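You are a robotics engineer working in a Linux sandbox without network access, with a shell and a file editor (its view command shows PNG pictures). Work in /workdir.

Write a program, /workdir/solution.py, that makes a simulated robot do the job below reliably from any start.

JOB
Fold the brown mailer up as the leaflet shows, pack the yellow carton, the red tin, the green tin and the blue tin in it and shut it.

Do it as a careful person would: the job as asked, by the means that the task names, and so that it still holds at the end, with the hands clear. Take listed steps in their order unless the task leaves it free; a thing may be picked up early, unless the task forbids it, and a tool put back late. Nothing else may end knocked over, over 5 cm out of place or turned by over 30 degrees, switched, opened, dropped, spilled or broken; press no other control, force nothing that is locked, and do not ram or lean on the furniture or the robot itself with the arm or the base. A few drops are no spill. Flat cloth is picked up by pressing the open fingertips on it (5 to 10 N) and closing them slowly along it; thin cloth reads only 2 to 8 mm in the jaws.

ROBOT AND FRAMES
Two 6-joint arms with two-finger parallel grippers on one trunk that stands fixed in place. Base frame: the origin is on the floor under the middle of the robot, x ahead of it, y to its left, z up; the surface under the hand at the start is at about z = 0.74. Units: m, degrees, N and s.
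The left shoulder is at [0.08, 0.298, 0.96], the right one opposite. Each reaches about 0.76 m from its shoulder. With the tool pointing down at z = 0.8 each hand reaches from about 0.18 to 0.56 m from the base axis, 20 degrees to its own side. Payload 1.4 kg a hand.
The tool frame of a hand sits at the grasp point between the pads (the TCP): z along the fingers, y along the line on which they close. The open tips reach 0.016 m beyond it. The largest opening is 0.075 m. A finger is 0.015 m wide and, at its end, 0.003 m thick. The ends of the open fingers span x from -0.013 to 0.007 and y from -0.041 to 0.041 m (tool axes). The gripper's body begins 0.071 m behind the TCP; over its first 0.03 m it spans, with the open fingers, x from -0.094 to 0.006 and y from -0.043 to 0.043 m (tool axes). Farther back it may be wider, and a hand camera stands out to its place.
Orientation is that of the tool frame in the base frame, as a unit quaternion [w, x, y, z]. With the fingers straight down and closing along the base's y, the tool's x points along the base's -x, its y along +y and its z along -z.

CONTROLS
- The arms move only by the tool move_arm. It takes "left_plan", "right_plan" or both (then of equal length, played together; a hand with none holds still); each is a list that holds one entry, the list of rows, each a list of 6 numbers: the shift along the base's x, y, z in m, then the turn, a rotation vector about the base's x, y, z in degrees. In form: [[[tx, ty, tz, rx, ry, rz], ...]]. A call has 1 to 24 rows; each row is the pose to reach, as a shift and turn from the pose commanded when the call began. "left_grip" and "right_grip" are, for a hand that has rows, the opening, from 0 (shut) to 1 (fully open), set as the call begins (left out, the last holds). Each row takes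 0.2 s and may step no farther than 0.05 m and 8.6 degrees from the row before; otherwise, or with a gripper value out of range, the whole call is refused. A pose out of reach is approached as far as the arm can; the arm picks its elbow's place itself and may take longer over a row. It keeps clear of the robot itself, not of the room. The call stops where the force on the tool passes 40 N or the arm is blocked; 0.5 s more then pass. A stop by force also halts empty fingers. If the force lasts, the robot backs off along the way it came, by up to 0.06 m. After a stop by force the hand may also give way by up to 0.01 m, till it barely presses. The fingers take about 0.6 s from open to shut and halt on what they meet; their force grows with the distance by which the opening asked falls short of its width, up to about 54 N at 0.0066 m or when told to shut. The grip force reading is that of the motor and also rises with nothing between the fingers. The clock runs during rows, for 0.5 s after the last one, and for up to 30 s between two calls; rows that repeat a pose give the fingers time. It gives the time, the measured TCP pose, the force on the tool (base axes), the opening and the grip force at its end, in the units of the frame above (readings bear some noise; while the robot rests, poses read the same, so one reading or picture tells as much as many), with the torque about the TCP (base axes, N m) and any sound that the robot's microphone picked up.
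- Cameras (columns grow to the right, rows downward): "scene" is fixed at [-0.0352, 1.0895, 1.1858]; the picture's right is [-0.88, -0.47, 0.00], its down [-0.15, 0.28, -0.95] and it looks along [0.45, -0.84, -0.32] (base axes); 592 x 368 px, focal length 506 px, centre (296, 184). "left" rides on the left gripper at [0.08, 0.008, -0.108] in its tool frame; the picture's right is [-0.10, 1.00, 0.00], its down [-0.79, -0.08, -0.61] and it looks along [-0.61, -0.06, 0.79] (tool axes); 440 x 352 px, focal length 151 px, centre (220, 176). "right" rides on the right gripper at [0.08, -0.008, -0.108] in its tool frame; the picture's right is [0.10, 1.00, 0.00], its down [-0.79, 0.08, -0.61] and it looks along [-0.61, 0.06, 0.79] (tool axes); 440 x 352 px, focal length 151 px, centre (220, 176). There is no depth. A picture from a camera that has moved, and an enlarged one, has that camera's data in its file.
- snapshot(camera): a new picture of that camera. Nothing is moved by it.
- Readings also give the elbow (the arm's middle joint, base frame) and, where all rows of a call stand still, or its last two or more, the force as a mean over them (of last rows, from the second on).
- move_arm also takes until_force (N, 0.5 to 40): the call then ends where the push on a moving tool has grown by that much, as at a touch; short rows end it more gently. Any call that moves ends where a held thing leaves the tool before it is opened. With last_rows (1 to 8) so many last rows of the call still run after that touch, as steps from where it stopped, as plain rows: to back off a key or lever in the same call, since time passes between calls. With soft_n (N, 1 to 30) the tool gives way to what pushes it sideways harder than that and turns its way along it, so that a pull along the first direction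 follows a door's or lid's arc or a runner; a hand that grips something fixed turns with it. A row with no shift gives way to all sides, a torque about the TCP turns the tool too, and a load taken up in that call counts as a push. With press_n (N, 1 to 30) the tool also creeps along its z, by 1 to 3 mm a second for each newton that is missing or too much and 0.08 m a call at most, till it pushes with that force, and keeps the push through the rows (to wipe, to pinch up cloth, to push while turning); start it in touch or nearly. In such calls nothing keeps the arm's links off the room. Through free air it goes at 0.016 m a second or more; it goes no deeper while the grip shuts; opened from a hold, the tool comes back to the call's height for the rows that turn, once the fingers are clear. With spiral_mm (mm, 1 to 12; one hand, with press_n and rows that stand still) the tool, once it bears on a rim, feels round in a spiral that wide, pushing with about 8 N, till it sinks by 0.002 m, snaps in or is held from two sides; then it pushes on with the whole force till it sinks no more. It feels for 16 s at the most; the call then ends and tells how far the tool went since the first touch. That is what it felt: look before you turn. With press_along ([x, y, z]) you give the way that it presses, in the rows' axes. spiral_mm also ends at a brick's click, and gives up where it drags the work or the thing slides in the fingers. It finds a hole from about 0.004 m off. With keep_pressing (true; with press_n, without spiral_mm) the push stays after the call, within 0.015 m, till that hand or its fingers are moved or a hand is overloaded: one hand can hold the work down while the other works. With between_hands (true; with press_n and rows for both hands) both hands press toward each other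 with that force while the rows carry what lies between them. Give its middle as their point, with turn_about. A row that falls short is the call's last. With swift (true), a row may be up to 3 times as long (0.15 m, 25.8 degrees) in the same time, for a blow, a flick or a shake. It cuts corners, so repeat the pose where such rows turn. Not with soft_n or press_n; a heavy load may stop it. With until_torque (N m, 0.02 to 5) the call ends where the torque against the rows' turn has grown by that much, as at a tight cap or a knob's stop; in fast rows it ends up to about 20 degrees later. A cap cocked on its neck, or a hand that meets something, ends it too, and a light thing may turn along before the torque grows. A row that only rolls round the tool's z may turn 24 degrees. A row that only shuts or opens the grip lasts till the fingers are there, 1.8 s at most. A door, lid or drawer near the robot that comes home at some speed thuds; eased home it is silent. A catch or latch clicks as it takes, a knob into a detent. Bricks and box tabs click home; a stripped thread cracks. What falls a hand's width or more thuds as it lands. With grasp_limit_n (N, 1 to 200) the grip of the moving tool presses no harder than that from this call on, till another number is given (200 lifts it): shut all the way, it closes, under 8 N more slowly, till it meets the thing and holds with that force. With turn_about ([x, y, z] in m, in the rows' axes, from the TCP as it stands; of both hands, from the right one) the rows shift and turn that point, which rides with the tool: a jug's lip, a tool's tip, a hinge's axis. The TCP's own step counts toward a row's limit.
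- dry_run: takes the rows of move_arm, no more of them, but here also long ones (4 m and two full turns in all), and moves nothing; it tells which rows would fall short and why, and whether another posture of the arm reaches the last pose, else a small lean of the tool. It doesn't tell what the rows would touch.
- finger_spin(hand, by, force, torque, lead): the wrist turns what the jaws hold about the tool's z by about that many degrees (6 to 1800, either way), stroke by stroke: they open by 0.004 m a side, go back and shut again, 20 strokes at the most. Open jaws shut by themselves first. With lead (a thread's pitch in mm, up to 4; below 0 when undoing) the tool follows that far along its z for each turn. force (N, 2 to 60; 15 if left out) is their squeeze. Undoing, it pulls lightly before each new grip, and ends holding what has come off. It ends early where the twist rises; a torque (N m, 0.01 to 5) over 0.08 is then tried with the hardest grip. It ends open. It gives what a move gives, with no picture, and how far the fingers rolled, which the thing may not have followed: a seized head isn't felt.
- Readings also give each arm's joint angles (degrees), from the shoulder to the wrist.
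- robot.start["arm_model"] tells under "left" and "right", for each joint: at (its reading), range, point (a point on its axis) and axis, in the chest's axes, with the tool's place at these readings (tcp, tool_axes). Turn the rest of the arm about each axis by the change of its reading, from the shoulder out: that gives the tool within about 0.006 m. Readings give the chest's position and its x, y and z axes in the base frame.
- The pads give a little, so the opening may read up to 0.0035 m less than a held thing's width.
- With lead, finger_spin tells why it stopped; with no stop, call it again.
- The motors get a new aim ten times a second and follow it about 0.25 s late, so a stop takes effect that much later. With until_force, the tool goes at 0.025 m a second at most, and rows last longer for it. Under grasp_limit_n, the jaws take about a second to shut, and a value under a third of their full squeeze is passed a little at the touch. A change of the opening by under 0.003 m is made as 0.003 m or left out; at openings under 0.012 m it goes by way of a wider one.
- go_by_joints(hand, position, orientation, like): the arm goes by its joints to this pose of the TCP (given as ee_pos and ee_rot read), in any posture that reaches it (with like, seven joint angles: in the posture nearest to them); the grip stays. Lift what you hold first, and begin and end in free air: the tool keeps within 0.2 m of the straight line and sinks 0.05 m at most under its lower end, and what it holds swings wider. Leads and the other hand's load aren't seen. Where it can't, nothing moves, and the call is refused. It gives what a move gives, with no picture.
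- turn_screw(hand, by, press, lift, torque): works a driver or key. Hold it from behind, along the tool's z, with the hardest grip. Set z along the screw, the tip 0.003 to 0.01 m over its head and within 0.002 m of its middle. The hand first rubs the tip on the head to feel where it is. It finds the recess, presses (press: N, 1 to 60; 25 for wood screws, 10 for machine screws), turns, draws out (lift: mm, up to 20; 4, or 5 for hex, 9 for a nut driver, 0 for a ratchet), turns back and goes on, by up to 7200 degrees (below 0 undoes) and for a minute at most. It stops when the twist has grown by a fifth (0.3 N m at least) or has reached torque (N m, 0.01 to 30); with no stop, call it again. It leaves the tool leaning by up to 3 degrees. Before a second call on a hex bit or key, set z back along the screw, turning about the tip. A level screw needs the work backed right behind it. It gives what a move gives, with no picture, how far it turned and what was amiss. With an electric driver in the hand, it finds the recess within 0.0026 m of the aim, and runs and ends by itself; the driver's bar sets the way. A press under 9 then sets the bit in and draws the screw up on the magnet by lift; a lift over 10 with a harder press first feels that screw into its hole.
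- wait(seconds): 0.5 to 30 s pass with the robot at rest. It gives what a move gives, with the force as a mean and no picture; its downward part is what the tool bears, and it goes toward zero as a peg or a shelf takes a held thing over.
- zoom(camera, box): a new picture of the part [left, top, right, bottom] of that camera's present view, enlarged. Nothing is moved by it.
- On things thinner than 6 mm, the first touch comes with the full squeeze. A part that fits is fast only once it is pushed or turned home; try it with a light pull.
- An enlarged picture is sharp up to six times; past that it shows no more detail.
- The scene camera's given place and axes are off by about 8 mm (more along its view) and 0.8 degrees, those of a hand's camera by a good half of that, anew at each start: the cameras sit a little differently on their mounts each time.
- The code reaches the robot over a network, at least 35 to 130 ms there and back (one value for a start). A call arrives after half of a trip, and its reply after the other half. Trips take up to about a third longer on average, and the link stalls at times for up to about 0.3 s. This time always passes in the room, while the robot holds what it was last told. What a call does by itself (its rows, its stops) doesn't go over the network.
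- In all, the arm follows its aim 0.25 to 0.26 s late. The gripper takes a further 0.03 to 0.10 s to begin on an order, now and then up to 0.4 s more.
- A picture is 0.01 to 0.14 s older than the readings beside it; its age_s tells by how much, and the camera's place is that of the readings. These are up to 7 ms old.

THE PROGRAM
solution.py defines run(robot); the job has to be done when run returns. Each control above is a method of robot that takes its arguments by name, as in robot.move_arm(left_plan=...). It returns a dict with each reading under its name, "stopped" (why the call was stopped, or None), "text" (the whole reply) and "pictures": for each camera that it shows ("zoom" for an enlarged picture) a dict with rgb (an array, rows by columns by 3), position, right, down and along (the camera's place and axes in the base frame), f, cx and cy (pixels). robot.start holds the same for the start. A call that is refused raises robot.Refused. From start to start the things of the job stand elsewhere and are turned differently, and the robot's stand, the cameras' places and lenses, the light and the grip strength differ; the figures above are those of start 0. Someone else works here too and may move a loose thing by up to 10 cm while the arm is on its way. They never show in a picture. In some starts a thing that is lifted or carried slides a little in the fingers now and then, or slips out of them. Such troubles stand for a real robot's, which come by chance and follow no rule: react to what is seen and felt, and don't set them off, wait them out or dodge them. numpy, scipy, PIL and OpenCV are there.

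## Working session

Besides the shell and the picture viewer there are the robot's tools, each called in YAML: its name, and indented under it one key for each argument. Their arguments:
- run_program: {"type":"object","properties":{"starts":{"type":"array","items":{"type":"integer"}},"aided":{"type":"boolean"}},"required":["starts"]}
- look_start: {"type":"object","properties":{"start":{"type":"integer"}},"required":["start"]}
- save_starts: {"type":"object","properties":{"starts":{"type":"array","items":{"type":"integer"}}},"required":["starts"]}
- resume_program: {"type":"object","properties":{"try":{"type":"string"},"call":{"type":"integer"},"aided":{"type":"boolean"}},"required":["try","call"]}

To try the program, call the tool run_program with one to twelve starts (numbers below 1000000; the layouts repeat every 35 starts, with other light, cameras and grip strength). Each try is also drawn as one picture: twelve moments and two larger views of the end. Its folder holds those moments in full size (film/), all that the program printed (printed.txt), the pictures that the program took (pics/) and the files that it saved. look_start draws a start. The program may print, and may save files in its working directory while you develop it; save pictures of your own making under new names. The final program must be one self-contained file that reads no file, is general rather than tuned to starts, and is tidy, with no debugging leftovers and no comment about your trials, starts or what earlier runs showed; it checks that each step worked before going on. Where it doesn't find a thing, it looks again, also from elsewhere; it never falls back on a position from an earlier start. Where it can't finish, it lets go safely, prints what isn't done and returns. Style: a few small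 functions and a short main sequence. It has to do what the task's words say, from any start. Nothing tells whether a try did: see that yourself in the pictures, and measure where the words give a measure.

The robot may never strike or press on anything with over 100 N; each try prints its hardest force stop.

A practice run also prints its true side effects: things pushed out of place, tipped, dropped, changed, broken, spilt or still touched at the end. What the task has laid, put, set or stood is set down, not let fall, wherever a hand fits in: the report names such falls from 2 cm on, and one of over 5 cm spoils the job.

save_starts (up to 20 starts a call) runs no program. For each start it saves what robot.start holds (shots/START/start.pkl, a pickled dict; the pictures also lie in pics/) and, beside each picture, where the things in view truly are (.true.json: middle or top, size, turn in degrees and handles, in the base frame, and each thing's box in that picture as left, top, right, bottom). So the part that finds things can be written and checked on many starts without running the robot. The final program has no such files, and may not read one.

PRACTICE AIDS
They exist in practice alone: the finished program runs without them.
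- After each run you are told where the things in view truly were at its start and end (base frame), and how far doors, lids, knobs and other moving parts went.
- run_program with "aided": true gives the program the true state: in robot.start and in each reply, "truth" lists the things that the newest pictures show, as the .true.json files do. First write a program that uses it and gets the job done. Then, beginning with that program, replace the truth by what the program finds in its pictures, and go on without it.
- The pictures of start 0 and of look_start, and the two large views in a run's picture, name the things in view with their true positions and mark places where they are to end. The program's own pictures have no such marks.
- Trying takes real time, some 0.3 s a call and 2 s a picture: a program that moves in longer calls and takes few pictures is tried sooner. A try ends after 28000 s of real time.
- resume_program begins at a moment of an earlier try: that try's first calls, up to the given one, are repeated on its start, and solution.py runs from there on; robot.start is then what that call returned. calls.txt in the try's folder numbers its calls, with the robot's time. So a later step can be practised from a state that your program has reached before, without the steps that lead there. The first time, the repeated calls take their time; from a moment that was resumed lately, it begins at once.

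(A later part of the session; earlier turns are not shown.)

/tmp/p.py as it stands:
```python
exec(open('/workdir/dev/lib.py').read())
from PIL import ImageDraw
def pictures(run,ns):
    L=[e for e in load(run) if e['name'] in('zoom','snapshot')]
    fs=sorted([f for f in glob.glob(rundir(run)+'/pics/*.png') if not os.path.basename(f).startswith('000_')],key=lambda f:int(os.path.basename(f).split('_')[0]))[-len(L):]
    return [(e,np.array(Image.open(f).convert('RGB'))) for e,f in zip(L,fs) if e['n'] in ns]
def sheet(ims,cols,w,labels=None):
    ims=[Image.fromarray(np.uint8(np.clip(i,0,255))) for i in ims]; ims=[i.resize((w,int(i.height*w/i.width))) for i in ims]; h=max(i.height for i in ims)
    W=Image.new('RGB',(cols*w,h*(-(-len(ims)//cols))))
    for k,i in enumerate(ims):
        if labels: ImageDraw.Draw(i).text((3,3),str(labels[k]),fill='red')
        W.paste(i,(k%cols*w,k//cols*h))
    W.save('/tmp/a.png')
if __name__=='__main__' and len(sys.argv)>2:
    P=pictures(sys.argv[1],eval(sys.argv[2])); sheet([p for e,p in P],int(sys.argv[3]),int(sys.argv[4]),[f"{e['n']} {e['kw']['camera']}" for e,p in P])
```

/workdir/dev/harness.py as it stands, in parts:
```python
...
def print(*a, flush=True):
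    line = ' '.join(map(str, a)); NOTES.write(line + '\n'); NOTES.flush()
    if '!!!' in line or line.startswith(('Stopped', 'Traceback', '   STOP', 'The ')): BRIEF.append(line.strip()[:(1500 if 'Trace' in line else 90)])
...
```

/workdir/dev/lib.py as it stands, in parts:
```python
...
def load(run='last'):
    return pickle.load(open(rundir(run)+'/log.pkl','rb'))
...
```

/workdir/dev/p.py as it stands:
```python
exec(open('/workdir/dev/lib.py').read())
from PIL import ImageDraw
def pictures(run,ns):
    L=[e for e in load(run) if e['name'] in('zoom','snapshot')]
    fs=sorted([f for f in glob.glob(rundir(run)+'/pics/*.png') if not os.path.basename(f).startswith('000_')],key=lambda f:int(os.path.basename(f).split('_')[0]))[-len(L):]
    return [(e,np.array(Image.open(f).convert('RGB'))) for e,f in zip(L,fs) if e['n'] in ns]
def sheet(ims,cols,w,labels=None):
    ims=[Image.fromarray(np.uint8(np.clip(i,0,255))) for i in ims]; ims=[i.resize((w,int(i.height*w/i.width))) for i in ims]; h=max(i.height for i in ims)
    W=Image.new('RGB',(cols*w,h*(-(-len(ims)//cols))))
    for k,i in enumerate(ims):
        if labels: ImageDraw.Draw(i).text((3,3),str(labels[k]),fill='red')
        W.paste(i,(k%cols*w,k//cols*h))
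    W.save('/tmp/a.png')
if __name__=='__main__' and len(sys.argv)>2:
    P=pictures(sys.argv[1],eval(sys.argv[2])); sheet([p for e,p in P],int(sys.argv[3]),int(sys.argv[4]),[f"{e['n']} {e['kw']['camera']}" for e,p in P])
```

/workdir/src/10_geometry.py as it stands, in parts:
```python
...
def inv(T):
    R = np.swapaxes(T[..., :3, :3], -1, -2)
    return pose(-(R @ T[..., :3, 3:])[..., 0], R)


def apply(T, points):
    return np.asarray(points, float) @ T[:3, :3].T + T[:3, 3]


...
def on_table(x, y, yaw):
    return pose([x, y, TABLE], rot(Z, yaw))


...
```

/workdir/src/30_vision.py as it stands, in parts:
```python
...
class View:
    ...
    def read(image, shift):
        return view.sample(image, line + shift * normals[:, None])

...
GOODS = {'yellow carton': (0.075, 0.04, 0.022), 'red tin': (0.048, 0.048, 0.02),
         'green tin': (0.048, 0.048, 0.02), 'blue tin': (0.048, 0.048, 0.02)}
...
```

```bash
cd /workdir; cat dev/harness.py dev/res.py dev/full.py; cat src/88_main.py
```

```text
import pickle, time, traceback, os, sys
np.set_printoptions(precision=1, suppress=True, linewidth=200)
LOG = []
T0 = time.time()
say, NOTES, BRIEF = print, open('notes.txt', 'w'), []
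def print(*a, flush=True):
    line = ' '.join(map(str, a)); NOTES.write(line + '\n'); NOTES.flush()
    if '!!!' in line or line.startswith(('Stopped', 'Traceback', '   STOP', 'The ')): BRIEF.append(line.strip()[:(1500 if 'Trace' in line else 90)])
TRUE_NAMES = {'front wall': 'front', 'back wall': 'back', 'lid': 'lid'}
for _s in SIDE:
    TRUE_NAMES.update({_s + ' front ear': _s + ' front ear', _s + ' back ear': _s + ' back ear', _s + ' lid wing': _s + ' wing',
                       _s + ' outer wall': _s + ' outer', _s + ' wall top': _s + ' top', _s + ' inner wall': _s + ' inner'})
def short(n): return ''.join(w[0] for w in n.split()).upper() if ' ' in n else n
def true_angles(truth):
    return {TRUE_NAMES.get(t['name'][13:], 'tuck'): t['now'] for t in truth or [] if 'now' in t}
def xyyaw(T): return np.array([T[0, 3] * 1000, T[1, 3] * 1000, angle(T[1, 0], T[0, 0])])
def fmt(a, least=1.5): return ' '.join(f'{short(k)}={v:.0f}' for k, v in a.items() if abs(v) > least)
def true_place(truth):
    m = [t for t in truth or [] if t['name'] == 'brown mailer']
    return (np.array([m[0]['centre'][0] * 1000, m[0]['centre'][1] * 1000, (m[0]['yaw'] + 270) % 360 - 180, m[0]['centre'][2] * 1000, m[0]['tilt']])) if m else None
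def callers(n=3, skip=2):
    f = sys._getframe(skip); names = []
    while f and len(names) < n:
        if f.f_code.co_name not in ('follow', 'follow_both', 'play', 'call') and not f.f_code.co_name.startswith(('<', '_')): names.append(f.f_code.co_name)
        f = f.f_back
    return '<'.join(names)
class Spy:
    def __init__(self, robot):
        self._r, self.start, self.Refused, self.n, self.cell, self.truth, self.waited = robot, robot.start, robot.Refused, 0, None, None, 0
    def __getattr__(self, name):
        def call(**kw):
            t = time.time(); r = getattr(self._r, name)(**kw); self.n += 1; self.waited += time.time() - t
            if r.get('pictures'): self.truth = r.get('truth')
            c = self.cell
            for line in r['text'].split('\n'):
                if any(w in line for w in ('click', 'thud', 'crack', 'sound', 'heard')): print('   SOUND', self.n, line, callers())
                if 'out of reach' in line and not r['stopped']: print('   REACH', self.n, line[:170], callers())
            if r['stopped']: print('   STOP', self.n, r['stopped'][:130], callers())
            e = dict(n=self.n, name=name, kw=kw, r={k: v for k, v in r.items() if k not in ('pictures', 'text')})
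            if c is not None and r.get('pictures') and c.mailer is not None and c.scene is not None:
                e['pic'] = [{k: v for k, v in p.items() if k != 'rgb'} for p in r['pictures'].values()][0]
                e['cams'] = {h: a.camera for h, a in c.arms.items()} | {'scene': c.scene.camera}
                e['mailer'] = (c.mailer.place, dict(c.mailer.angles)); e['q'] = {h: a.q for h, a in c.arms.items()}
            LOG.append(e)
            return r
        return call
def state_of(cell):
    scene = {k: v for k, v in cell.scene.__dict__.items() if k not in ('rgb', 'warmth', 'tone')}; scene['card'] = scene['card'].astype(np.int8)
    return dict(arms={h: dict(a.__dict__) for h, a in cell.arms.items()}, n=cell.robot.n, mailer=(cell.mailer.place, cell.mailer.angles),
                scene=scene, tints={k: dict(v.__dict__) for k, v in cell.tints.items()}, items={k: dict(v.__dict__) for k, v in cell.items.items()},
                rest={k: v for k, v in cell.__dict__.items() if k not in ('robot', 'arms', 'scene', 'mailer', 'items', 'tints')})
def mark(cell, name):
    pickle.dump(state_of(cell), open(f'state_{cell.robot.n}.pkl', 'wb')); print(f'== {cell.robot.n} {name}  (real {time.time() - T0:.0f}, waited {cell.robot.waited:.0f})', flush=True)
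def restore(spy, path):
    s = pickle.load(open(path, 'rb')); cell = Cell.__new__(Cell); cell.locked, cell.clicks = set(), 0; cell.__dict__.update(s['rest']); cell.robot = spy; spy.n = s['n']
    def make(cls, d):
        o = cls.__new__(cls); o.__dict__.update(d); return o
    cell.arms = {h: make(Arm, d) for h, d in s['arms'].items()}; cell.scene = make(View, s['scene']); cell.mailer = Mailer(*s['mailer'])
    cell.tints = {k: make(Tint, d) for k, d in s['tints'].items()} if 'tints' in s else {k: Tint() for k in ('left', 'right', 'scene')}
    cell.items = {k: make(Item, d) for k, d in s['items'].items()}; spy.cell = cell
    return cell
def recent_truth(k=3):
    t = {}
    for e in LOG[-k:]:
        if 'pic' in e: t.update({x['name']: x for x in e['r'].get('truth') or []})
    return list(t.values())
def peek(cell, tag, p=None, width=0.42):
    s = cell.scene; p = cell.mailer.place[:3, 3] + [0, 0, 0.05] if p is None else p
    u, v = s.project(p); w = s.f * width / apply(inv(s.camera), p)[2] / 2; h = w * 368 / 592
    u = np.clip(u, w, 592 - w); v = np.clip(v, h, 368 - h)
    cell.robot.zoom(camera='scene', box=[int(u - w), int(v - h), int(u + w), int(v + h)]); t = cell.robot.truth
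    print(f'   [{cell.robot.n}] {tag}: {true_place(t)} {fmt(true_angles(t))}')
def wrap(owner, name):
    def deco(f):
        old = getattr(owner, name) if owner else globals()[name]
        def _new(*a, **k): return f(old, *a, **k)
        setattr(owner, name, _new) if owner else globals().__setitem__(name, _new)
    return deco
@wrap(Cell, 'play')
def _(old, self, postures, grip=None, **o):
    try:
        return old(self, postures, grip, **o)
    finally:
        with open('trace.txt', 'a') as t:
            for a in postures:
                tip = apply(inv(self.mailer.place), a.tip) * 1000
                t.write(f'{self.robot.n} {a.name[0]} n{len(postures[a])} tip{tip} miss{offset(a.aim, a.tool)[:3] * 1000} F{a.force} gap {a.gap * 1000:.1f} lead{a.lead} {callers()}\n')
@wrap(Cell, '__init__')
def _(old, self, robot):
    old(self, robot); robot.cell = self
SHARE = [0]
@wrap(None, 'table_share')
def _(old, views, m):
    SHARE[0] = old(views, m)
    if SHARE[0] > 0.06: print(f'   poor fit {SHARE[0]:.3f}', xyyaw(m.place), fmt(m.angles))
    return SHARE[0]
@wrap(Cell, 'look')
def _(old, self, changes=()):
    was = {k: i.place for k, i in self.items.items()}
    v = old(self, changes)
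    for k, i in self.items.items():
        if i.place is not was[k]: print('   item seen elsewhere', k, xyyaw(was[k]), xyyaw(i.place))
    pass; M = self.mailer; t = recent_truth(); ta = true_angles(t); tp = true_place(t)
    ang = ' '.join(f'{short(k)}={a:.0f}' + (f'({ta[k]:.0f})' if k in ta else '') for k, a in M.angles.items()
                   if (k in (changes or {}) or k in ta and abs(a - ta[k]) > 3.5 or not ta and changes and k in self.loose))
    print(f'   [{self.robot.n}] {callers(2)} {xyyaw(M.place)} err {None if tp is None else xyyaw(M.place) - tp[:3]} n{getattr(M, "agree", 0)} s{SHARE[0]:.3f} {ang}')
    return v
@wrap(Fold, 'do')
def _(old, self, cell, s, h):
    mark(cell, f'{self.what} {s.arm.name} {s.score:.0f}' + (f'/{h.score:.0f}' if h else ''))
    ok = old(self, cell, s, h)
    if not ok or isinstance(self, Latch) and cell.clicks < 2: print('   !!! NOT DONE', self.what, cell.robot.n)
    return ok
@wrap(None, 'withdraw')
def _(old, cell, arm):
    print('   !!! withdraw', arm.name, repr(sys.exc_info()[1])); return old(cell, arm)
@wrap(None, 'bring')
def _(old, cell, goal):
    mark(cell, f'bring {xyyaw(goal)}'); return old(cell, goal)
@wrap(None, 'rehearse')
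def _(old, cell, folds, place):
    n = old(cell, folds, place)
    if n < len(folds): print('   rehearsal', xyyaw(place), 'fails at', folds[n].what)
    return n
@wrap(None, 'move_item')
def _(old, cell, name, targets, arrived):
    mark(cell, f'move {name} {xyyaw(cell.items[name].place)} -> {xyyaw(targets[0][1]) if targets else None}'); return old(cell, name, targets, arrived)
@wrap(None, 'back_off')
def _(old, cell):
    print('   !!! back_off', cell.robot.n, repr(sys.exc_info()[1])); return old(cell)
@wrap(None, 'not_packed')
def _(old, cell):
    m = old(cell); print('   !!! not packed' if m else '   all packed', m); return m
@wrap(None, 'plan_move')
def _(old, cell, name, targets):
    take, put = old(cell, name, targets); print(*((f'   plan {take.arm.name} {take.score:.0f} {put.score:.0f}', take.tools[0][:3, 2], put.tools[0][:3, 2]) if take else ['   !!! no plan'])); return take, put
@wrap(None, 'locate')
def _(old, cell, names, first=None):
    n = cell.robot.n; old(cell, names, first); t = {x['name']: x for x in recent_truth(cell.robot.n - n)}
    print(f'   [{cell.robot.n}] located', *[f'{k} {xyyaw(cell.items[k].place)}' + (f' err {(cell.items[k].place[:2, 3] - t[k]["centre"][:2]) * 1000} z {t[k]["centre"][2]:.3f} tilt {t[k].get("tilt")}' if k in t else '') for k in names])
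@wrap(None, 'lower')
def _(old, cell, arm, tool):
    ok = old(cell, arm, tool)
    if not ok: print('   !!! lower failed', cell.robot.n, offset(arm.tool, tool)[:3] * 1000)
    return ok
@wrap(None, 'learn_arms')
def _(old, cell):
    ok = old(cell); print('   learnt', len(ok), cell.robot.n, xyyaw(cell.mailer.place), *[f'\n     {a.errors} {(a.eye - a.mount)[:3, 3] * 1000}' for a in cell.arms.values()]); return ok
@wrap(None, 'eye_by_fingertips')
def _(old, cell, arm):
    e = old(cell, arm); print('   eye', arm.name, cell.robot.n, None if e is None else (e - arm.mount[:3, 3]) * 1000); return e
@wrap(None, 'calibrate')
def _(old, cell):
    old(cell); mark(cell, f'calibrated leaflet {xyyaw(cell.leaflet)} table {np.array(cell.table) * 1000}')
main = run
def run(robot):
    spy = Spy(robot)
    try:
        experiment(spy)
    except Exception:
        print(traceback.format_exc(limit=-6))
    finally:
        print(f'== end {spy.n} real {time.time() - T0:.0f} waited {spy.waited:.0f} cpu {time.process_time():.0f}')
        say(*BRIEF[-8:], f'end {spy.n} real {time.time() - T0:.0f} cpu {time.process_time():.0f}', sep='\n')
        pickle.dump(LOG, open('log.pkl', 'wb'))
def resume(spy):
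    import glob
    for p in sorted(glob.glob('/workdir/dev/points/*.pkl')):
        key, path = pickle.load(open(p, 'rb')); pic = list(spy.start['pictures'].values())[0]
        if np.allclose(key, [*pic['position'], pic['f'], pic['cx'], pic['cy']], atol=1e-4):
            cell = restore(spy, path); print('== resumed', path); return cell
    raise Exception('no point')
def tail(n=3):
    NOTES.flush(); BRIEF.clear()
def step(what): return [f for f in END_WALLS + SIDE_WALLS + FLAPS + LID if f.what == what][0]
def once(cell, fold):
    plan = fold.plan(cell)
    if plan is None: print('   !!! no plan', fold.what); return False
    return fold.do(cell, *plan[1:])
def experiment(spy):
    main(spy)


# ---------------------------------------------------------------- the job

def places(xs, ys, yaws):
    """Places for the mailer, the best first; the arguments are families of values with costs."""
    return [on_table(x, y, yaw) for x, y, yaw, _ in sorted(choices(xs, ys, yaws), key=lambda mix: mix[-1])]


def next_stop(cell, goal):
    """Where the mailer can slide to on its way to the goal: the goal itself, a place short of the leaflet, or None."""
    def free(start, end):
        room = [cell.room_at(shape.rim()).min() for shape in cell.mailer.at(start).slid(end, 9)]
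        return min(room) > min(room[0] - 0.004, 0.012) and room[-1] > 0.012 and cell.borne(end[:3, 3], 0.07)

    here, way = cell.mailer.place, offset(cell.mailer.place, goal)
    shares = sorted(itertools.product((1, 0.6, 0.3, 0), (1, 1.4), (1, 0.5, 0)), key=lambda share: np.abs(np.subtract(share, 1)).sum())
    stops = (shifted(here, way * [x, y, 0, 0, 0, yaw]) for x, y, yaw in shares)
    return next((stop for stop in stops if free(stop, goal) and free(here, stop)), None) if free(goal, goal) else None


def rehearse(cell, folds, place):
    """How many of these folds could be done in turn with the mailer at this place and the goods out of the way."""
    stage = copy.copy(cell)
    stage.mailer, stage.items, stage.variety = cell.mailer.at(place), {}, 0
    for count, fold in enumerate(folds):
        if fold.due(stage):
            if fold.plan(stage) is None:
                return count
            stage.mailer = stage.mailer.folded(fold.leaves)
    return len(folds)


def choose_place(cell, folds, candidates):
    """The number of the first place at which all of these folds can be done, or else the most of them."""
    counts = {}
    for number, place in enumerate(candidates):
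        if next_stop(cell, place) is not None:
            counts[number] = rehearse(cell, folds, place)
            if counts[number] == len(folds) or len(counts) > 8 and any(counts.values()):
                break
    if not any(counts.values()):
        raise Failed(f'there is no room to {folds[0].what}')
    return max(counts, key=counts.get)


def bring(cell, goal):
    """Slide the mailer to a place, with the goods out of its way."""
    for _ in range(6):
        stop = next_stop(cell, goal)
        if stop is not None and clear_away(cell, cell.mailer.slid(stop, 7) + [cell.mailer.at(goal)]):
            cell.inspect()
        if stop is None or within(cell.mailer.place, goal, 0.012, 3):
            return
        ways, play = (pull_ways, pull) if cell.mailer.angles['left outer'] > 80 else (drag_ways, drag)
        paths = (cell.mailer.slid(blend(cell.mailer.place, stop, share), 7) for share in (1, 0.6, 0.3))
        strokes = next(filter(None, (ways(cell, shapes) for shapes in paths)), None)
        if strokes is None:
            return
        try:
            play(cell, strokes)
            cell.mailer = strokes[0].shapes[-1]
        except Failed:
            back_off(cell)
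        cell.inspect()


def attempt(cell, fold, place, plan):
    """Try a fold once, by this plan or else after bringing the mailer to this place. Tells whether it has worked."""
    try:
        if not plan:
            bring(cell, place)
            plan = fold.plan(cell)
        return bool(plan) and fold.do(cell, *plan[1:])
    except Failed:
        back_off(cell)
        cell.inspect()
        return False


def work(cell, folds, candidates):
    """Do these folds in turn, moving the mailer where it leaves no room; after a failure, go over them anew in other ways."""
    number, place, failures, untried = 0, None, [0] * len(folds), [list(candidates) for _ in folds]
    while number < len(folds):
        fold, cell.variety = folds[number], min(3 * failures[number], 9)
        if fold.due(cell):
            stay = place is not None and within(cell.mailer.place, place, 0.03, 10) and failures[number] not in (4, 6)
            plan = stay and fold.plan(cell)
            if not plan:
                place = untried[number].pop(choose_place(cell, folds[number:], untried[number]))
            if not attempt(cell, fold, place, plan):
                failures[number] += 1
                if failures[number] > 7:
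                    raise Failed(f'the hands did not manage to {fold.what}')
                number = -1
        number += 1
    cell.variety = 0


def find_things(cell):
    calibrate(cell)
    locate(cell, GOODS)
    cell.inspect()


def fold_walls(cell):
    work(cell, END_WALLS, places({0.39: 0, 0.41: 1, 0.37: 1, 0.355: 3}, {-0.1: 0, -0.06: 0.6, -0.14: 0.5, -0.18: 2}, {-42: 0, -50: 0.7, -36: 1.2}))
    work(cell, SIDE_WALLS, places({0.39: 0, 0.405: 1.5, 0.375: 1.4, 0.35: 3}, near(-0.07, 0.04, 3, 0.5), {1: 0, 8: 1.5, -7: 2, 16: 4}))


def pack(cell):
    missing = list(GOODS)
    for _ in range(3):
        for name in missing:
            move_item(cell, name, spots_inside(cell, name), partial(inside, cell.mailer))
        missing = not_packed(cell)
        if not missing:
            cell.items = {}
            return cell.inspect()
        locate(cell, missing)
    raise Failed(f'the {missing[0]} does not stay in the box')


def shut(cell):
    work(cell, FLAPS, places(near(0.36, 0.02, 2, 1), near(-0.07, 0.04, 2, 0.5), near(0, 12, 1, 1.5)) + [cell.mailer.place])
    work(cell, LID, places(near(0.36, 0.02, 2, 1), {-0.03: 0, -0.07: 0.5, -0.11: 2}, {-40: 0, -50: 0.7, -30: 1.2}))


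def let_be(cell):
    """Let go of everything, and bring the hands clear as far as may be."""
    try:
        back_off(cell)
        for arm in cell.arms.values():
            cell.park(arm)
    except Failed:
        print('The hands could not be brought clear.')


JOB = {'finding the things': find_things, 'folding the mailer': fold_walls, 'packing it': pack, 'shutting it': shut}


def run(robot):
    cell, left = Cell(robot), list(JOB)
    try:
        for step in JOB.values():
            step(cell)
            left.pop(0)
    except (Failed, robot.Refused) as why:
        print(f'Stopped, as {why}. Not done: {", ".join(left)}.')
        if cell.mailer is not None:
            let_be(cell)
```

```bash
cd /workdir; cat > /tmp/it.py <<'E'
exec(open('/workdir/dev/lib.py').read())
def rows(run):
    L=load(run); last=None; out=[]
    for e in L:
        t={x['name']:x for x in e['r'].get('truth') or []}
        if 'brown mailer' in t and 'pic' in e:
            m=t['brown mailer']; T=on_table(*m['centre'][:2],m['yaw']+90)
            s={k:apply(inv(T),np.array(t[k]['centre']))*1000 for k in GOODS if k in t}
            if s and all(np.abs(v[:2]).max()<100 for v in s.values()):
                line=' '.join(f'{k[:3]}({v[0]:.0f},{v[1]:.0f})'+(f' y{(t[k]["yaw"]-m["yaw"]-90+90)%180-90:.0f}' if 'carton' in k else '') for k,v in s.items())
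                if len(s)==4 and line!=last: out.append(f'{e["n"]} {line}'); last=line
    return out
for run in sys.argv[1:]:
    o=rows(run); print(run); print('\n'.join(o if len(sys.argv)==2 else o[:1]+o[-1:]))
E
python3 /tmp/it.py 096_start19; python3 /tmp/it.py $(ls runs | grep ^096)
```

```text
096_start19
994 yel(-7,-57) y-1 red(23,26) gre(-26,54) blu(-27,-4)
1016 yel(-6,-57) y0 red(22,27) gre(-26,54) blu(-27,-5)
1024 yel(-7,-58) y0 red(22,25) gre(-27,53) blu(-27,-5)
1038 yel(-7,-58) y0 red(22,26) gre(-27,54) blu(-27,-4)
1059 yel(-7,-58) y-1 red(22,25) gre(-26,53) blu(-27,-5)
1086 yel(-8,-59) y-1 red(22,27) gre(-26,54) blu(-27,-5)
1098 yel(-9,-59) y-2 red(21,26) gre(-27,54) blu(-27,-5)
1123 yel(-9,-59) y-1 red(21,26) gre(-26,54) blu(-27,-5)
1150 yel(-7,-59) y-1 red(22,27) gre(-28,55) blu(-25,-4)
1163 yel(-7,-60) y-1 red(21,26) gre(-30,54) blu(-27,-5)
1190 yel(-26,-55) y0 red(-12,29) gre(-37,62) blu(-36,-6)
1195 yel(-25,-54) y0 red(-6,29) gre(-39,63) blu(-39,-5)
1210 yel(-24,-54) y0 red(-4,29) gre(-38,63) blu(-39,-5)
1218 yel(-24,-55) y0 red(-5,30) gre(-39,63) blu(-38,-5)
1246 yel(-23,-55) y0 red(-4,30) gre(-38,64) blu(-38,-4)
1259 yel(-23,-54) y0 red(-2,29) gre(-34,64) blu(-38,-5)
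1286 yel(-22,-56) y0 red(-2,28) gre(-34,64) blu(-38,-5)
1303 yel(-24,-55) y0 red(-3,28) gre(-35,64) blu(-38,-4)
1332 yel(-24,-55) y0 red(-2,29) gre(-35,64) blu(-38,-4)
1353 yel(-24,-55) y0 red(-3,28) gre(-34,64) blu(-38,-4)
1378 yel(-24,-55) y0 red(-2,29) gre(-35,65) blu(-38,-5)
096_start105

096_start13
1176 yel(-9,-58) y-2 red(18,25) gre(-28,55) blu(-28,-5)
1409 yel(-8,-60) y-2 red(21,25) gre(-26,55) blu(-27,-5)
096_start145
1056 yel(-9,-60) y-1 red(20,22) gre(-23,52) blu(-27,-6)
1334 yel(-8,-60) y-1 red(21,23) gre(-20,54) blu(-29,-5)
096_start155
1023 yel(-8,-58) y-2 red(22,22) gre(-25,53) blu(-27,-6)
1331 yel(-10,-62) y-3 red(21,25) gre(-26,54) blu(-26,-5)
096_start16
1200 yel(-12,-60) y1 red(18,26) gre(-26,56) blu(-30,-6)
1473 yel(-11,-61) y0 red(14,28) gre(-27,58) blu(-33,-5)
096_start19
994 yel(-7,-57) y-1 red(23,26) gre(-26,54) blu(-27,-4)
1378 yel(-24,-55) y0 red(-2,29) gre(-35,65) blu(-38,-5)
096_start36
1079 yel(-11,-56) y-1 red(19,25) gre(-28,57) blu(-30,-4)
1308 yel(-8,-58) y0 red(20,27) gre(-28,58) blu(-28,-3)
096_start39
955 yel(-9,-58) y1 red(18,25) gre(-26,53) blu(-29,-5)
1358 yel(-6,-60) y1 red(20,27) gre(-26,55) blu(-26,-3)
096_start41
1085 yel(-7,-56) y0 red(18,26) gre(-27,55) blu(-29,-4)
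1342 yel(-8,-57) y-1 red(13,27) gre(-27,57) blu(-32,-3)
096_start42
1357 yel(-9,-61) y-1 red(19,21) gre(-29,51) blu(-27,-7)
1591 yel(-9,-63) y0 red(21,23) gre(-27,53) blu(-25,-7)
096_start7
974 yel(-9,-58) y4 red(24,24) gre(-26,56) blu(-29,-5)
1196 yel(-7,-59) y4 red(26,25) gre(-24,56) blu(-28,-5)
096_start71
1012 yel(-7,-60) y1 red(18,24) gre(-28,53) blu(-29,-6)
1320 yel(-8,-62) y1 red(18,27) gre(-26,56) blu(-29,-5)
```

```bash
cd /workdir; python3 dev/p.py 097_start19 "range(1104,1126)" 3 560; grep -E "^11(0[4-9]|1[0-9]|2[0-9]) " runs/097_start19/trace.txt; cat /tmp/w.py
```

```text
1105 l n28 tip[106.1 148.2 119.6] miss[-0.1  0.7  0.1] F[-6.3  0.   2.3] gap 49.5 lead[0. 0. 0. 0. 0. 0.] travel<approach<squeeze_flap
1106 l n4 tip[102.5 127.3 107.1] miss[-0.7  0.7 -3.2] F[ 5.7  1.1 -1.9] gap 49.5 lead[0. 0. 0. 0. 0. 0.] approach<squeeze_flap<do
1107 l n2 tip[103.8 126.7 109.7] miss[ 0.6  0.2 -0.6] F[ 2.9  0.3 -1.6] gap 49.5 lead[ 0.   0.2 -0.6  0.7 -0.2 -0.4] settle<approach<squeeze_flap
1108 l n4 tip[ 91.7 122.5 105.8] miss[-0.6  0.7 -1.1] F[ 6.9  1.3 -2.7] gap 49.5 lead[ 0.   0.2 -0.6  0.7 -0.2 -0.4] shove<squeeze_flap<do
1110 l n5 tip[ 75.4 119.7 106.1] miss[ 2.   0.9 -0.9] F[ 6.7  2.4 -2.2] gap 49.5 lead[ 0.1  0.2 -0.6  0.5 -0.5 -0.3] shove<squeeze_flap<do
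1112 l n5 tip[ 62.1 108.1 108.1] miss[3.8 1.2 1.2] F[ 8.2  4.2 -2.1] gap 49.5 lead[ 0.2 -0.1 -0.3  0.9 -0.3 -0.2] shove<squeeze_flap<do
1114 l n6 tip[ 56.9  89.7 110.5] miss[5.5 3.8 3.5] F[10.3  9.5  0.6] gap 49.2 lead[ 0.4 -0.2  0.4  0.6 -0.4  0.2] shove<squeeze_flap<do
1116 l n4 tip[ 55.2  74.2 110.5] miss[ 6.1 -0.   3.3] F[9.6 5.5 0.9] gap 40.6 lead[ 0.4  0.1  0.   0.7  0.  -0.2] shove<squeeze_flap<do
1118 l n3 tip[ 51.2  66.3 109.4] miss[1.7 0.9 2.3] F[6.4 4.  2.4] gap 31.4 lead[ 0.4  0.2 -0.3  2.4  0.4 -1.2] shove<squeeze_flap<do
1120 l n3 tip[ 52.   58.5 108.5] miss[-0.6 -0.6  1.5] F[-1.6  2.6  4.2] gap 24.1 lead[ 0.4  0.4 -0.5  2.4  0.5 -0.9] shove<squeeze_flap<do
1122 l n2 tip[ 53.9  55.9 106.5] miss[-1.6 -0.5 -0.5] F[-1.8  1.4  3.8] gap 19.1 lead[ 0.3  0.4 -0.1  1.6  0.7 -0.6] shove<squeeze_flap<do
1124 l n2 tip[ 55.5  55.7 106.8] miss[-0.1 -0.6 -0.2] F[2.9 1.1 2.3] gap 19.1 lead[ 0.2  0.4 -0.3  1.5  0.7 -0.7] shove<squeeze_flap<do
1127 l n1 tip[ 54.5  58.1 106.4] miss[ 1.7 -1.  -0.7] F[ 6.9 -2.8 -0.6] gap 23.8 lead[ 0.1  0.3 -0.1  1.3  0.7 -0.8] squeeze_flap<do<once
1128 l n1 tip[ 52.   64.2 106.7] miss[ 2.6 -1.3 -0.3] F[ 6.2 -3.  -1.6] gap 31.4 lead[ 0.1  0.3 -0.1  1.3  0.7 -0.8] squeeze_flap<do<once
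1129 l n2 tip[ 52.7  73.  106.6] miss[ 3.7 -1.4 -0.4] F[ 6.2 -3.4  0.3] gap 40.9 lead[ 0.1  0.3 -0.1  1.3  0.7 -0.8] squeeze_flap<do<once
exec(open('/workdir/dev/lib.py').read())
import re
rows=[]
for run in sorted(glob.glob('runs/091_*')+glob.glob('runs/096_*')):
    notes=open(run+'/notes.txt').read().split('\n'); L=None
    for i,l in enumerate(notes):
        m=re.match(r'== (\d+) fold the (left|right) wing \w+ (\S+)',l)
        if not m: continue
        n,h=int(m[1]),m[2]; L=L or pickle.load(open(run+'/log.pkl','rb'))
        res=[x for x in notes[i+1:i+8] if 'inspect<do' in x]
        if not res: continue
        a=re.search(h[0].upper()+r'W=(-?\d+)(\(-?\d+\))?',res[0])
        cell=state(os.path.basename(run),n); arm=cell.arms[h]
        tr=[t.split() for t in open(run+'/trace.txt')]; k=[int(t[0]) for t in tr if int(t[0])>n and t[-1].startswith('shove<squeeze_flap')][0]
        arm.read([e for e in L if e['n']==k][0]['r']); T=inv(cell.mailer.place)@arm.tool; z=T[:3,2]
        rows.append((h,round(np.degrees(np.arccos(-z[2]))/10)*10,round(angle(-z[1]*arm.side,-z[0])/8-0.25)*8+2,int(np.sign(T[2,0])),os.path.basename(run)[1:].replace('_start',':'),a[2] or a[1],round(cell.mailer.angles['lid']),round(cell.mailer.angles['tuck'])))
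import collections
g=collections.defaultdict(list)
for r in rows: g[r[:4]].append(f'{r[4]}={r[5]}')
for k in sorted(g): print(k,*g[k])
```

View /tmp/a.png

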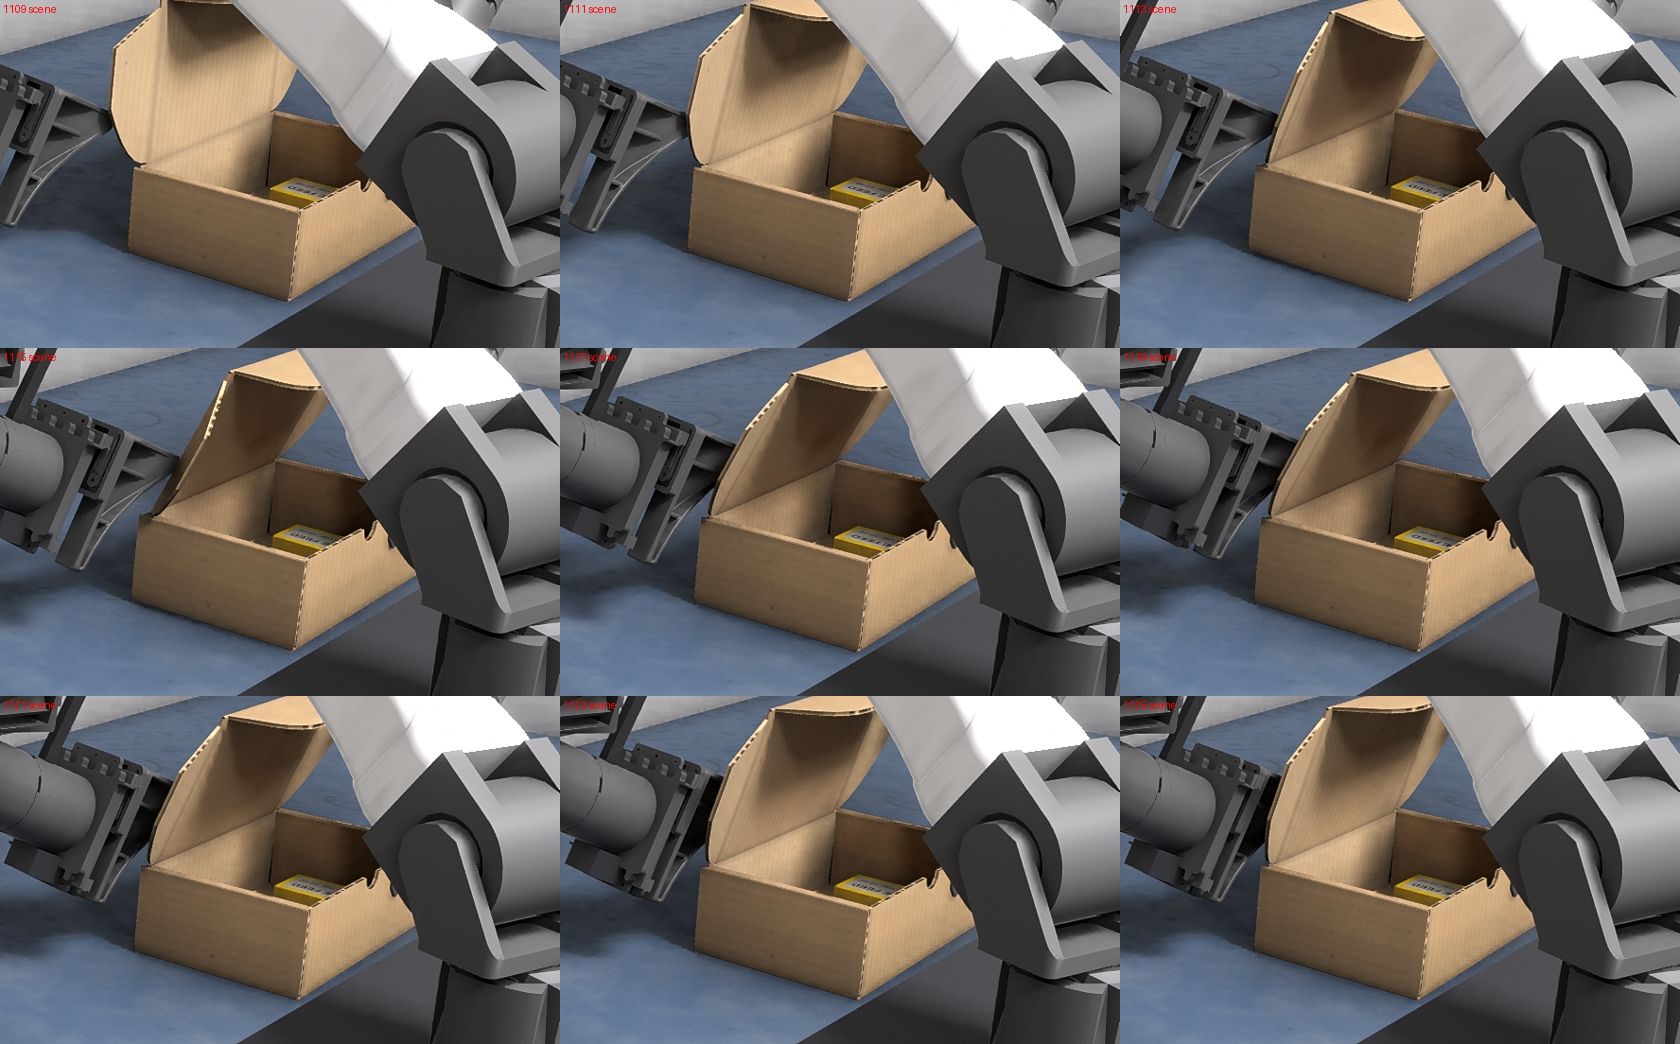

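```bash
cd /workdir; cat /tmp/t2.py; python3 /tmp/w.py; cat src/70_strokes.py
```

```text
exec(open('/workdir/dev/lib.py').read())
import time
cell=state('091_start40',1092); cell.items={}
M=cell.mailer
for x,y,yaw in [(0.40,-0.07,0),(0.38,-0.07,0),(0.36,-0.07,0),(0.34,-0.07,0),(0.36,-0.03,0),(0.36,0.0,0),(0.36,-0.07,12),(0.36,-0.07,-12),(0.36,-0.03,-12),(0.34,-0.03,0)]:
    cell.mailer=M.at(on_table(x,y,yaw)); out=[]; t=time.time()
    for f in FLAPS:
        p=f.plan(cell)
        if p:
            q=p[1].arm.joints_for(p[1].tools)
            out.append(f'{f.what.split()[0]} {p[1].arm.name[0]} {p[1].score:.0f}'+(f'/{p[2].score:.0f}' if p[2] else '')+f' e{q[:,2].min():.0f} w{min(q[:,4].min(),180-q[:,4].max()):.0f}')
        else: out.append('NONE')
        cell.mailer=cell.mailer.folded(f.leaves)
    print(x,y,yaw,out,round(time.time()-t))
('left', 40, 82, 1) 96:16=(93) 96:42=(92)
('left', 50, 74, 1) 91:18=(89) 91:35=(96) 91:38=(94) 96:145=(94) 96:19=(22) 96:39=(21) 96:71=(95)
('left', 50, 90, 1) 91:40=(94)
('left', 60, 74, 1) 91:14=(92) 91:19=(93) 96:13=(95) 96:155=(95) 96:19=(14) 96:36=(93) 96:39=(17) 96:39=(95)
('left', 70, 74, 1) 96:155=(21) 96:71=(16)
('left', 80, 82, -1) 91:16=(94)
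('left', 80, 90, -1) 91:37=(94) 96:41=(90)
('left', 90, 90, -1) 91:13=(92) 91:16=(91) 91:16=(93) 96:19=(93) 96:7=(94)
('right', 40, 90, 1) 91:37=(94)
('right', 60, 90, 1) 91:19=(92) 91:35=(90) 96:13=(93) 96:155=(90) 96:39=(92) 96:7=(92)
('right', 70, 90, 1) 91:13=(91) 91:14=(91) 91:16=(92) 91:18=(89) 91:38=(95) 91:40=(94) 96:145=(94) 96:16=(91) 96:19=(90) 96:36=(90) 96:41=(92) 96:42=(91) 96:71=(91)


# ---------------------------------------------------------------- planning strokes

def touch(R, point, normal, tip=TIP):
    """Tool poses that lay the fingertips on a surface at this point; the normal points to the fingers' side."""
    return pose(point + (np.abs(normal @ R) @ TIP_HALF)[..., None] * normal - R @ tip, R)


def choices(*families):
    """Every mix of some families of values, with its cost; a family maps values to costs."""
    for mix in itertools.product(*[family.items() for family in families]):
        yield *[value for value, _ in mix], sum(cost for _, cost in mix)


def near(best, step, count, cost):
    """A family of values round the best one, which cost more with each step."""
    return {best + i * step: abs(i) * cost for i in range(-count, count + 1)}


class Stroke:
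    """A way of one tool, with the shape that the mailer has at each of its poses."""

    def __init__(self, arm, tools, shapes, gaps, score):
        self.arm, self.tools, self.shapes, self.gaps, self.score = arm, tools, shapes, gaps, score
        self.place = shapes[0].place

    def balls(self):
        balls = [coarse(self.arm.balls(q, gap)) for q, gap in zip(self.arm.joints_for(self.tools), self.gaps)]
        return [np.concatenate(part) for part in zip(*balls)]

    def follow(self, mailer):
        """Go along with a small shift of the mailer."""
        if not within(self.place, mailer.place, 0.01, 4):
            raise Failed('the mailer keeps moving')
        self.tools, self.place = mailer.place @ inv(self.place) @ self.tools, mailer.place


def rank(cell, arm, ways, shapes, gap=0, touched=(), ignored=(), beside=None, count=1, depth=0.03):
    """The best of these ways (pairs of cost and poses): within reach, with room all round, and cheap.

    The last `depth` of the fingers may meet the touched panels. beside holds balls to keep clear of.
    """
    if not ways:
        return []
    cost, tools = (np.array(column) for column in zip(*ways))
    joints, gap = arm.joints_for(tools), np.broadcast_to(gap, len(shapes))
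    reach = joint_room(joints).min(1) - np.maximum(np.abs(np.diff(joints, axis=1)).max((1, 2), initial=0) - 90, 0)
    cost = cost + np.maximum(15 - reach, 0) * 0.5 + cell.random.uniform(0, cell.variety, len(cost))
    order, strokes = [i for i in np.argsort(cost, kind='stable') if reach[i] > 3], []
    others = [name for name in PANELS if name not in touched and name not in ignored]
    for first in range(0, len(order), 40):
        keep = np.array(order[first:first + 40])
        if len(strokes) >= count and strokes[count - 1].score > 12 - cost[keep[0]]:
            break
        room = np.full(len(keep), 0.012)
        for step in np.argsort(np.arange(len(shapes)) % 3, kind='stable'):
            centres, radii = balls = arm.balls(joints[keep, step], gap[step])
            back = np.r_[np.tile(TIP[2] - FINGER[:, 2], 2), np.ones(len(radii) - 2 * len(FINGER))]
            gaps = [cell.fixed_gaps(balls), (centres[..., 2] - TABLE - radii)[:, back > 0.03].min(1) * 2,
                    (shapes[step].clearance(centres[:, back > depth], touched) - radii[back > depth]).min(1),
                    (shapes[step].clearance(centres, others) - radii).min(1)]
            if beside is not None:
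                gaps.append((ball_gaps(coarse(balls), beside) - 0.014) / 2)
            room = np.min([room] + gaps, 0)
            keep, room = keep[room > 0], room[room > 0]
            if not len(keep):
                break
        strokes += [Stroke(arm, tools[i], shapes, gap, left * 1000 - cost[i]) for i, left in zip(keep, room)]
        strokes.sort(key=lambda stroke: -stroke.score)
    return strokes[:count]


def chain(cell, arm, steps, shapes, **rules):
    """The best ways that take one of the poses of each step (pairs of cost and pose), with little change and room between them."""
    chains, totals, last = [[]], np.zeros(1), None
    for ways, shape in zip(steps, shapes):
        options = rank(cell, arm, [(cost, [tool]) for cost, tool in ways], [shape], count=len(ways), **rules)
        if not options:
            return []
        joints, scores = arm.joints_for(np.array([option.tools[0] for option in options])), [option.score for option in options]
        changes = np.zeros((len(joints), 1, 6)) if last is None else last - joints[:, None]
        table = totals + np.array(scores)[:, None] - np.abs(changes).max(-1) / 5 - 1000 * (np.abs(changes).max(-1) > 28)
        rows, best = np.arange(len(table))[:, None], np.argsort(-table, 1)[:, :3]
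        centres, radii = arm.balls(joints[:, None] + changes[rows, best] / 2, 0)
        table = table[rows, best] - 1000 * (shape.clearance(centres[:, :, radii > 0.012]) < radii[radii > 0.012]).any(-1)
        chains = [chains[i] + [option] for i, option in zip(best[rows[:, 0], table.argmax(1)], options)]
        totals, last = table.max(1), joints
    return [Stroke(arm, np.array([step.tools[0] for step in chains[i]]), shapes, chains[i][0].gaps.repeat(len(shapes)),
                   min(step.score for step in chains[i])) for i in np.argsort(-totals)[:3] if totals[i] > -500]


def flat_panels(shapes):
    return [name for name in PANELS if all(shape.frames[name][2, 2] > 0.995 for shape in shapes)]


def side_turn(arm, lean, pitch):
    """The hand leaning to its own side of the mailer, and pitched toward the robot, with the jaws across the side wall."""
    return rot(Y, -pitch) @ leaning(lean, arm.side * 90, 90 - 90 * arm.side)


def side_choices():
    return choices(near(0, 0.0125, 2, 1.5), {0: 0, 7: 1, 14: 2, 21: 3.5, 28: 5})


# ---------------------------------------------------------------- holding and sliding the mailer

def approach(cell, stroke, way=None):
    """Come to just short of a stroke's first pose, along the fingers or this way, and see that the mailer is still there."""
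    arm, way = stroke.arm, -stroke.tools[0][:3, 2] if way is None else way
    stops = moved(stroke.tools[0], np.array([[0.012], [0.02], [0.03]]) * way)
    joints = arm.joints_for(stops)
    free = (joint_room(joints) > 0) & (cell.fixed_gaps(arm.balls(joints)) > 0)
    cell.travel(arm, stops[free[1:].sum()], stroke.gaps[0])
    if not cell.other(arm).push.any() and not cell.look():
        raise Failed('the mailer is not where it was')
    stroke.follow(cell.mailer)
    cell.follow(arm, [moved(stroke.tools[0], 0.008 * way)], rest=1)
    cell.settle(arm)


def press_down(cell, arm, tool, force):
    """From just above, press the fingertips down at this pose. Returns how much higher they rest."""
    arm.push = -2 * Z
    cell.follow(arm, [moved(tool, -0.001 * Z)], pace=0.004, rest=1)
    arm.push = -7 * Z
    cell.follow(arm, [tool], rest=1)
    higher = arm.tip[2] - apply(tool, TIP)[2]
    for share in (0.6, 1):
        arm.push = -max(share * force, 7) * Z
        cell.follow(arm, [moved(tool, higher * Z)], rest=1)
    return higher


def let_go(cell, arm, way, gap=None):
    """Stop pushing, open to this gap, and draw the hand away."""
    arm.slacken()
    if gap is not None:
        cell.follow(arm, [arm.aim], grip=gap, rest=3, grasp_limit_n=200)
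    cell.follow(arm, [arm.aim, moved(arm.aim, way)], pace=0.015)


def withdraw(cell, arm):
    let_go(cell, arm, -0.05 * arm.tool[:3, 2], min(arm.gap + 0.02, FULL_GAP) if arm.gap > 0.001 else None)


class Press:
    """A hold with the open fingertips on the flat card, at some mix of these places; the first ones are the best."""

    def __init__(self, us, vs):
        self.spots = {(u, v): 100 * (abs(u - us[0]) + abs(v - vs[0])) for u in us for v in vs}

    def ways(self, cell, arm, shapes, beside):
        turns, flat = list(choices(near(0, 15, 12, 0), near(0, 12, 3, 1.5))), flat_panels(shapes)
        R, costs = np.array([rot(Z, spin) @ rot(Y, pitch) @ DOWN for spin, pitch, _ in turns]), np.array([cost for *_, cost in turns])
        place, back, holds = shapes[0].place, pose(-np.r_[np.zeros(len(shapes)), 0.04, 0.08][:, None] * Z), []
        for gap in (FULL_GAP, 0.045):
            ways = []
            for (u, v), extra in self.spots.items():
                tips = [u, v, 0] + np.array([1, -1])[:, None, None] * R[:, :, 1] * (gap / 2 + 0.002)
                borne = np.any([(PANELS[name].beyond(tips) < -0.005).all(0) for name in flat], 0) & cell.borne(apply(place, tips)).all(0)
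                ways += [(cost + extra + 70 * (FULL_GAP - gap), place @ tool @ back)
                         for cost, tool in zip(costs[borne], touch(R[borne], np.array([u, v, CARD]), Z))]
            holds += rank(cell, arm, ways, shapes + shapes[:1] * 2, gap, flat, beside=beside, depth=0.02)
        return holds

    def take(self, cell, hold):
        approach(cell, hold, Z)
        press_down(cell, hold.arm, hold.tools[0], 23)

    def leave(self, cell, arm):
        let_go(cell, arm, -0.08 * arm.tool[:3, 2])


class Pinch:
    """A hold with a finished side wall, or else the front wall, between the jaws."""

    def ways(self, cell, arm, shapes, beside=None):
        grips = [(cost, side_turn(arm, 0, pitch), (along, arm.side * 0.0998, 0.014)) for along, pitch, cost in side_choices()]
        grips += [(cost + 5, rot(X, -arm.side * tilt) @ rot(Z, spin) @ DOWN, (-0.0645, arm.side * along, 0.028 + abs(tilt) / 5000))
                  for along, tilt, spin, cost in choices(near(0.035, 0.015, 2, 0.5), near(10, 10, 4, 0.5), {90: 0, -90: 0})]
        shapes = shapes[:1] + shapes + shapes[-1:]
        places = np.array([shape.frames['back'] for shape in shapes]) @ inv(Mailer(np.eye(4), {'back': 90}).frames['back'])
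        places = moved(places, np.r_[0.061, [0] * (len(shapes) - 2), 0.061][:, None] * Z)
        return rank(cell, arm, [(cost, places @ touch(R, np.array(point), Z)) for cost, R, point in grips], shapes, 0.026,
                    ignored=[arm.name + ' back ear'], beside=beside)

    def take(self, cell, hold):
        approach(cell, hold, Z)
        arm, astride = hold.arm, hold.tools[1:2]
        cell.follow(arm, astride, rest=1)
        cell.settle(arm)
        cell.follow(arm, astride, grip=0, rest=4, grasp_limit_n=50)
        arm.push = -12 * Z
        cell.follow(arm, hold.tools[2:3], pace=0.003, rest=1)
        cell.mailer = cell.mailer.folded({'back': 90})
        cell.look()

    def leave(self, cell, arm):
        let_go(cell, arm, 0.075 * Z, 0.03)


class EarPress:
    """A hold with an open fingertip on top of each ear of a side: closing them draws both end walls upright."""

    def ways(self, cell, arm, shapes, beside=None):
        mailer, ears = shapes[0], [f'{arm.name} {end} ear' for end in ('front', 'back')]
        tops = apply(inv(mailer.place), [mailer.point(name, sign * 0.029, 0.034) for name, sign in zip(ears, (-1, 1))])
        spot, rises = [tops[:, 0].mean() / 2, tops[:, 1].mean(), tops[:, 2].max()], np.r_[np.zeros(len(shapes)), 0.04][:, None] * Z
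        ways = [(cost, moved(mailer.place @ touch(rot(Z, spin) @ rot(Y, pitch) @ rot(X, roll) @ DOWN, np.array(spot), Z), rises))
                for spin, pitch, roll, cost in choices({90: 0, -90: 0}, near(0, 7, 3, 1.5), near(0, 3, 1, 3))]
        return rank(cell, arm, ways, shapes + shapes[:1], FULL_GAP, ears, beside=beside, depth=0.02)

    def take(self, cell, hold):
        approach(cell, hold, Z)
        arm = hold.arm
        press_down(cell, arm, hold.tools[0], 12)
        for gap, force in ((0.058, 16), (0.042, 20)):
            arm.push = -force * Z
            cell.follow(arm, [moved(arm.aim, -0.002 * Z)], grip=gap, rest=5, grasp_limit_n=8)

    def leave(self, cell, arm):
        let_go(cell, arm, 0.04 * Z)
        cell.follow(arm, [arm.aim], grip=FULL_GAP, grasp_limit_n=200)


def drag_ways(cell, shapes):
    """A way for each hand to draw the blank through these shapes with its fingertips on a side panel."""
    strokes = []
    for arm in cell.arms.values():
        ways = [(cost, [shape.place @ touch(leaning(lean, toward, spin), np.array([u, v * arm.side, CARD]), Z) for shape in shapes])
                for u, v, lean, toward, spin, cost in choices(near(0, 0.04, 1, 2), near(0.135, 0.06, 1, 2), {0: 0, 15: 3},
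                                                              near(0, 90, 2, 0), near(0, 30, 5, 0))]
        ways = [(cost, tools) for cost, tools in ways if cell.borne(np.array(tools)[:, :3, 3]).all()]
        strokes += rank(cell, arm, ways, shapes, touched=flat_panels(shapes), beside=strokes[0].balls() if strokes else None, depth=0.02)
    return strokes * (len(strokes) == 2)


def drag(cell, strokes):
    cell.park(strokes[1].arm)
    for stroke in strokes:
        cell.travel(stroke.arm, moved(stroke.tools[0], 0.03 * Z), 0)
    for stroke in strokes:
        approach(cell, stroke, Z)
        stroke.tools = moved(stroke.tools, press_down(cell, stroke.arm, stroke.tools[0], 9) * Z)
    for stroke in strokes:
        way = unit(apply(stroke.tools[-1], TIP) - apply(stroke.tools[-3], TIP))
        stroke.arm.push, stroke.tools[-1] = -9 * Z + 3 * way, moved(stroke.tools[-1], 0.004 * way)
    for steps in ([1, 2], [3, 4], [5, 6], [6]):
        cell.follow_both({stroke.arm: stroke.tools[steps] for stroke in strokes})
        for stroke in strokes:
            cell.make_up(stroke.arm, [1, 1, 0, 1, 1, 1])
    for arm in cell.arms.values():
        arm.slacken()
    cell.follow_both({arm: [arm.aim, moved(arm.aim, 0.05 * Z)] for arm in cell.arms.values()}, pace=0.015)


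def pull_ways(cell, shapes):
    """The best way for a hand to draw the box through these shapes by a wall."""
    return sorted([way for arm in cell.arms.values() for way in Pinch().ways(cell, arm, shapes[:1] + shapes)], key=lambda way: way.score)[-1:]


def pull(cell, strokes):
    hold, = strokes
    cell.park(cell.other(hold.arm))
    Pinch().take(cell, hold)
    hold.arm.push = -3 * Z
    cell.follow(hold.arm, hold.tools[3:-1], rest=1)
    Pinch().leave(cell, hold.arm)
```

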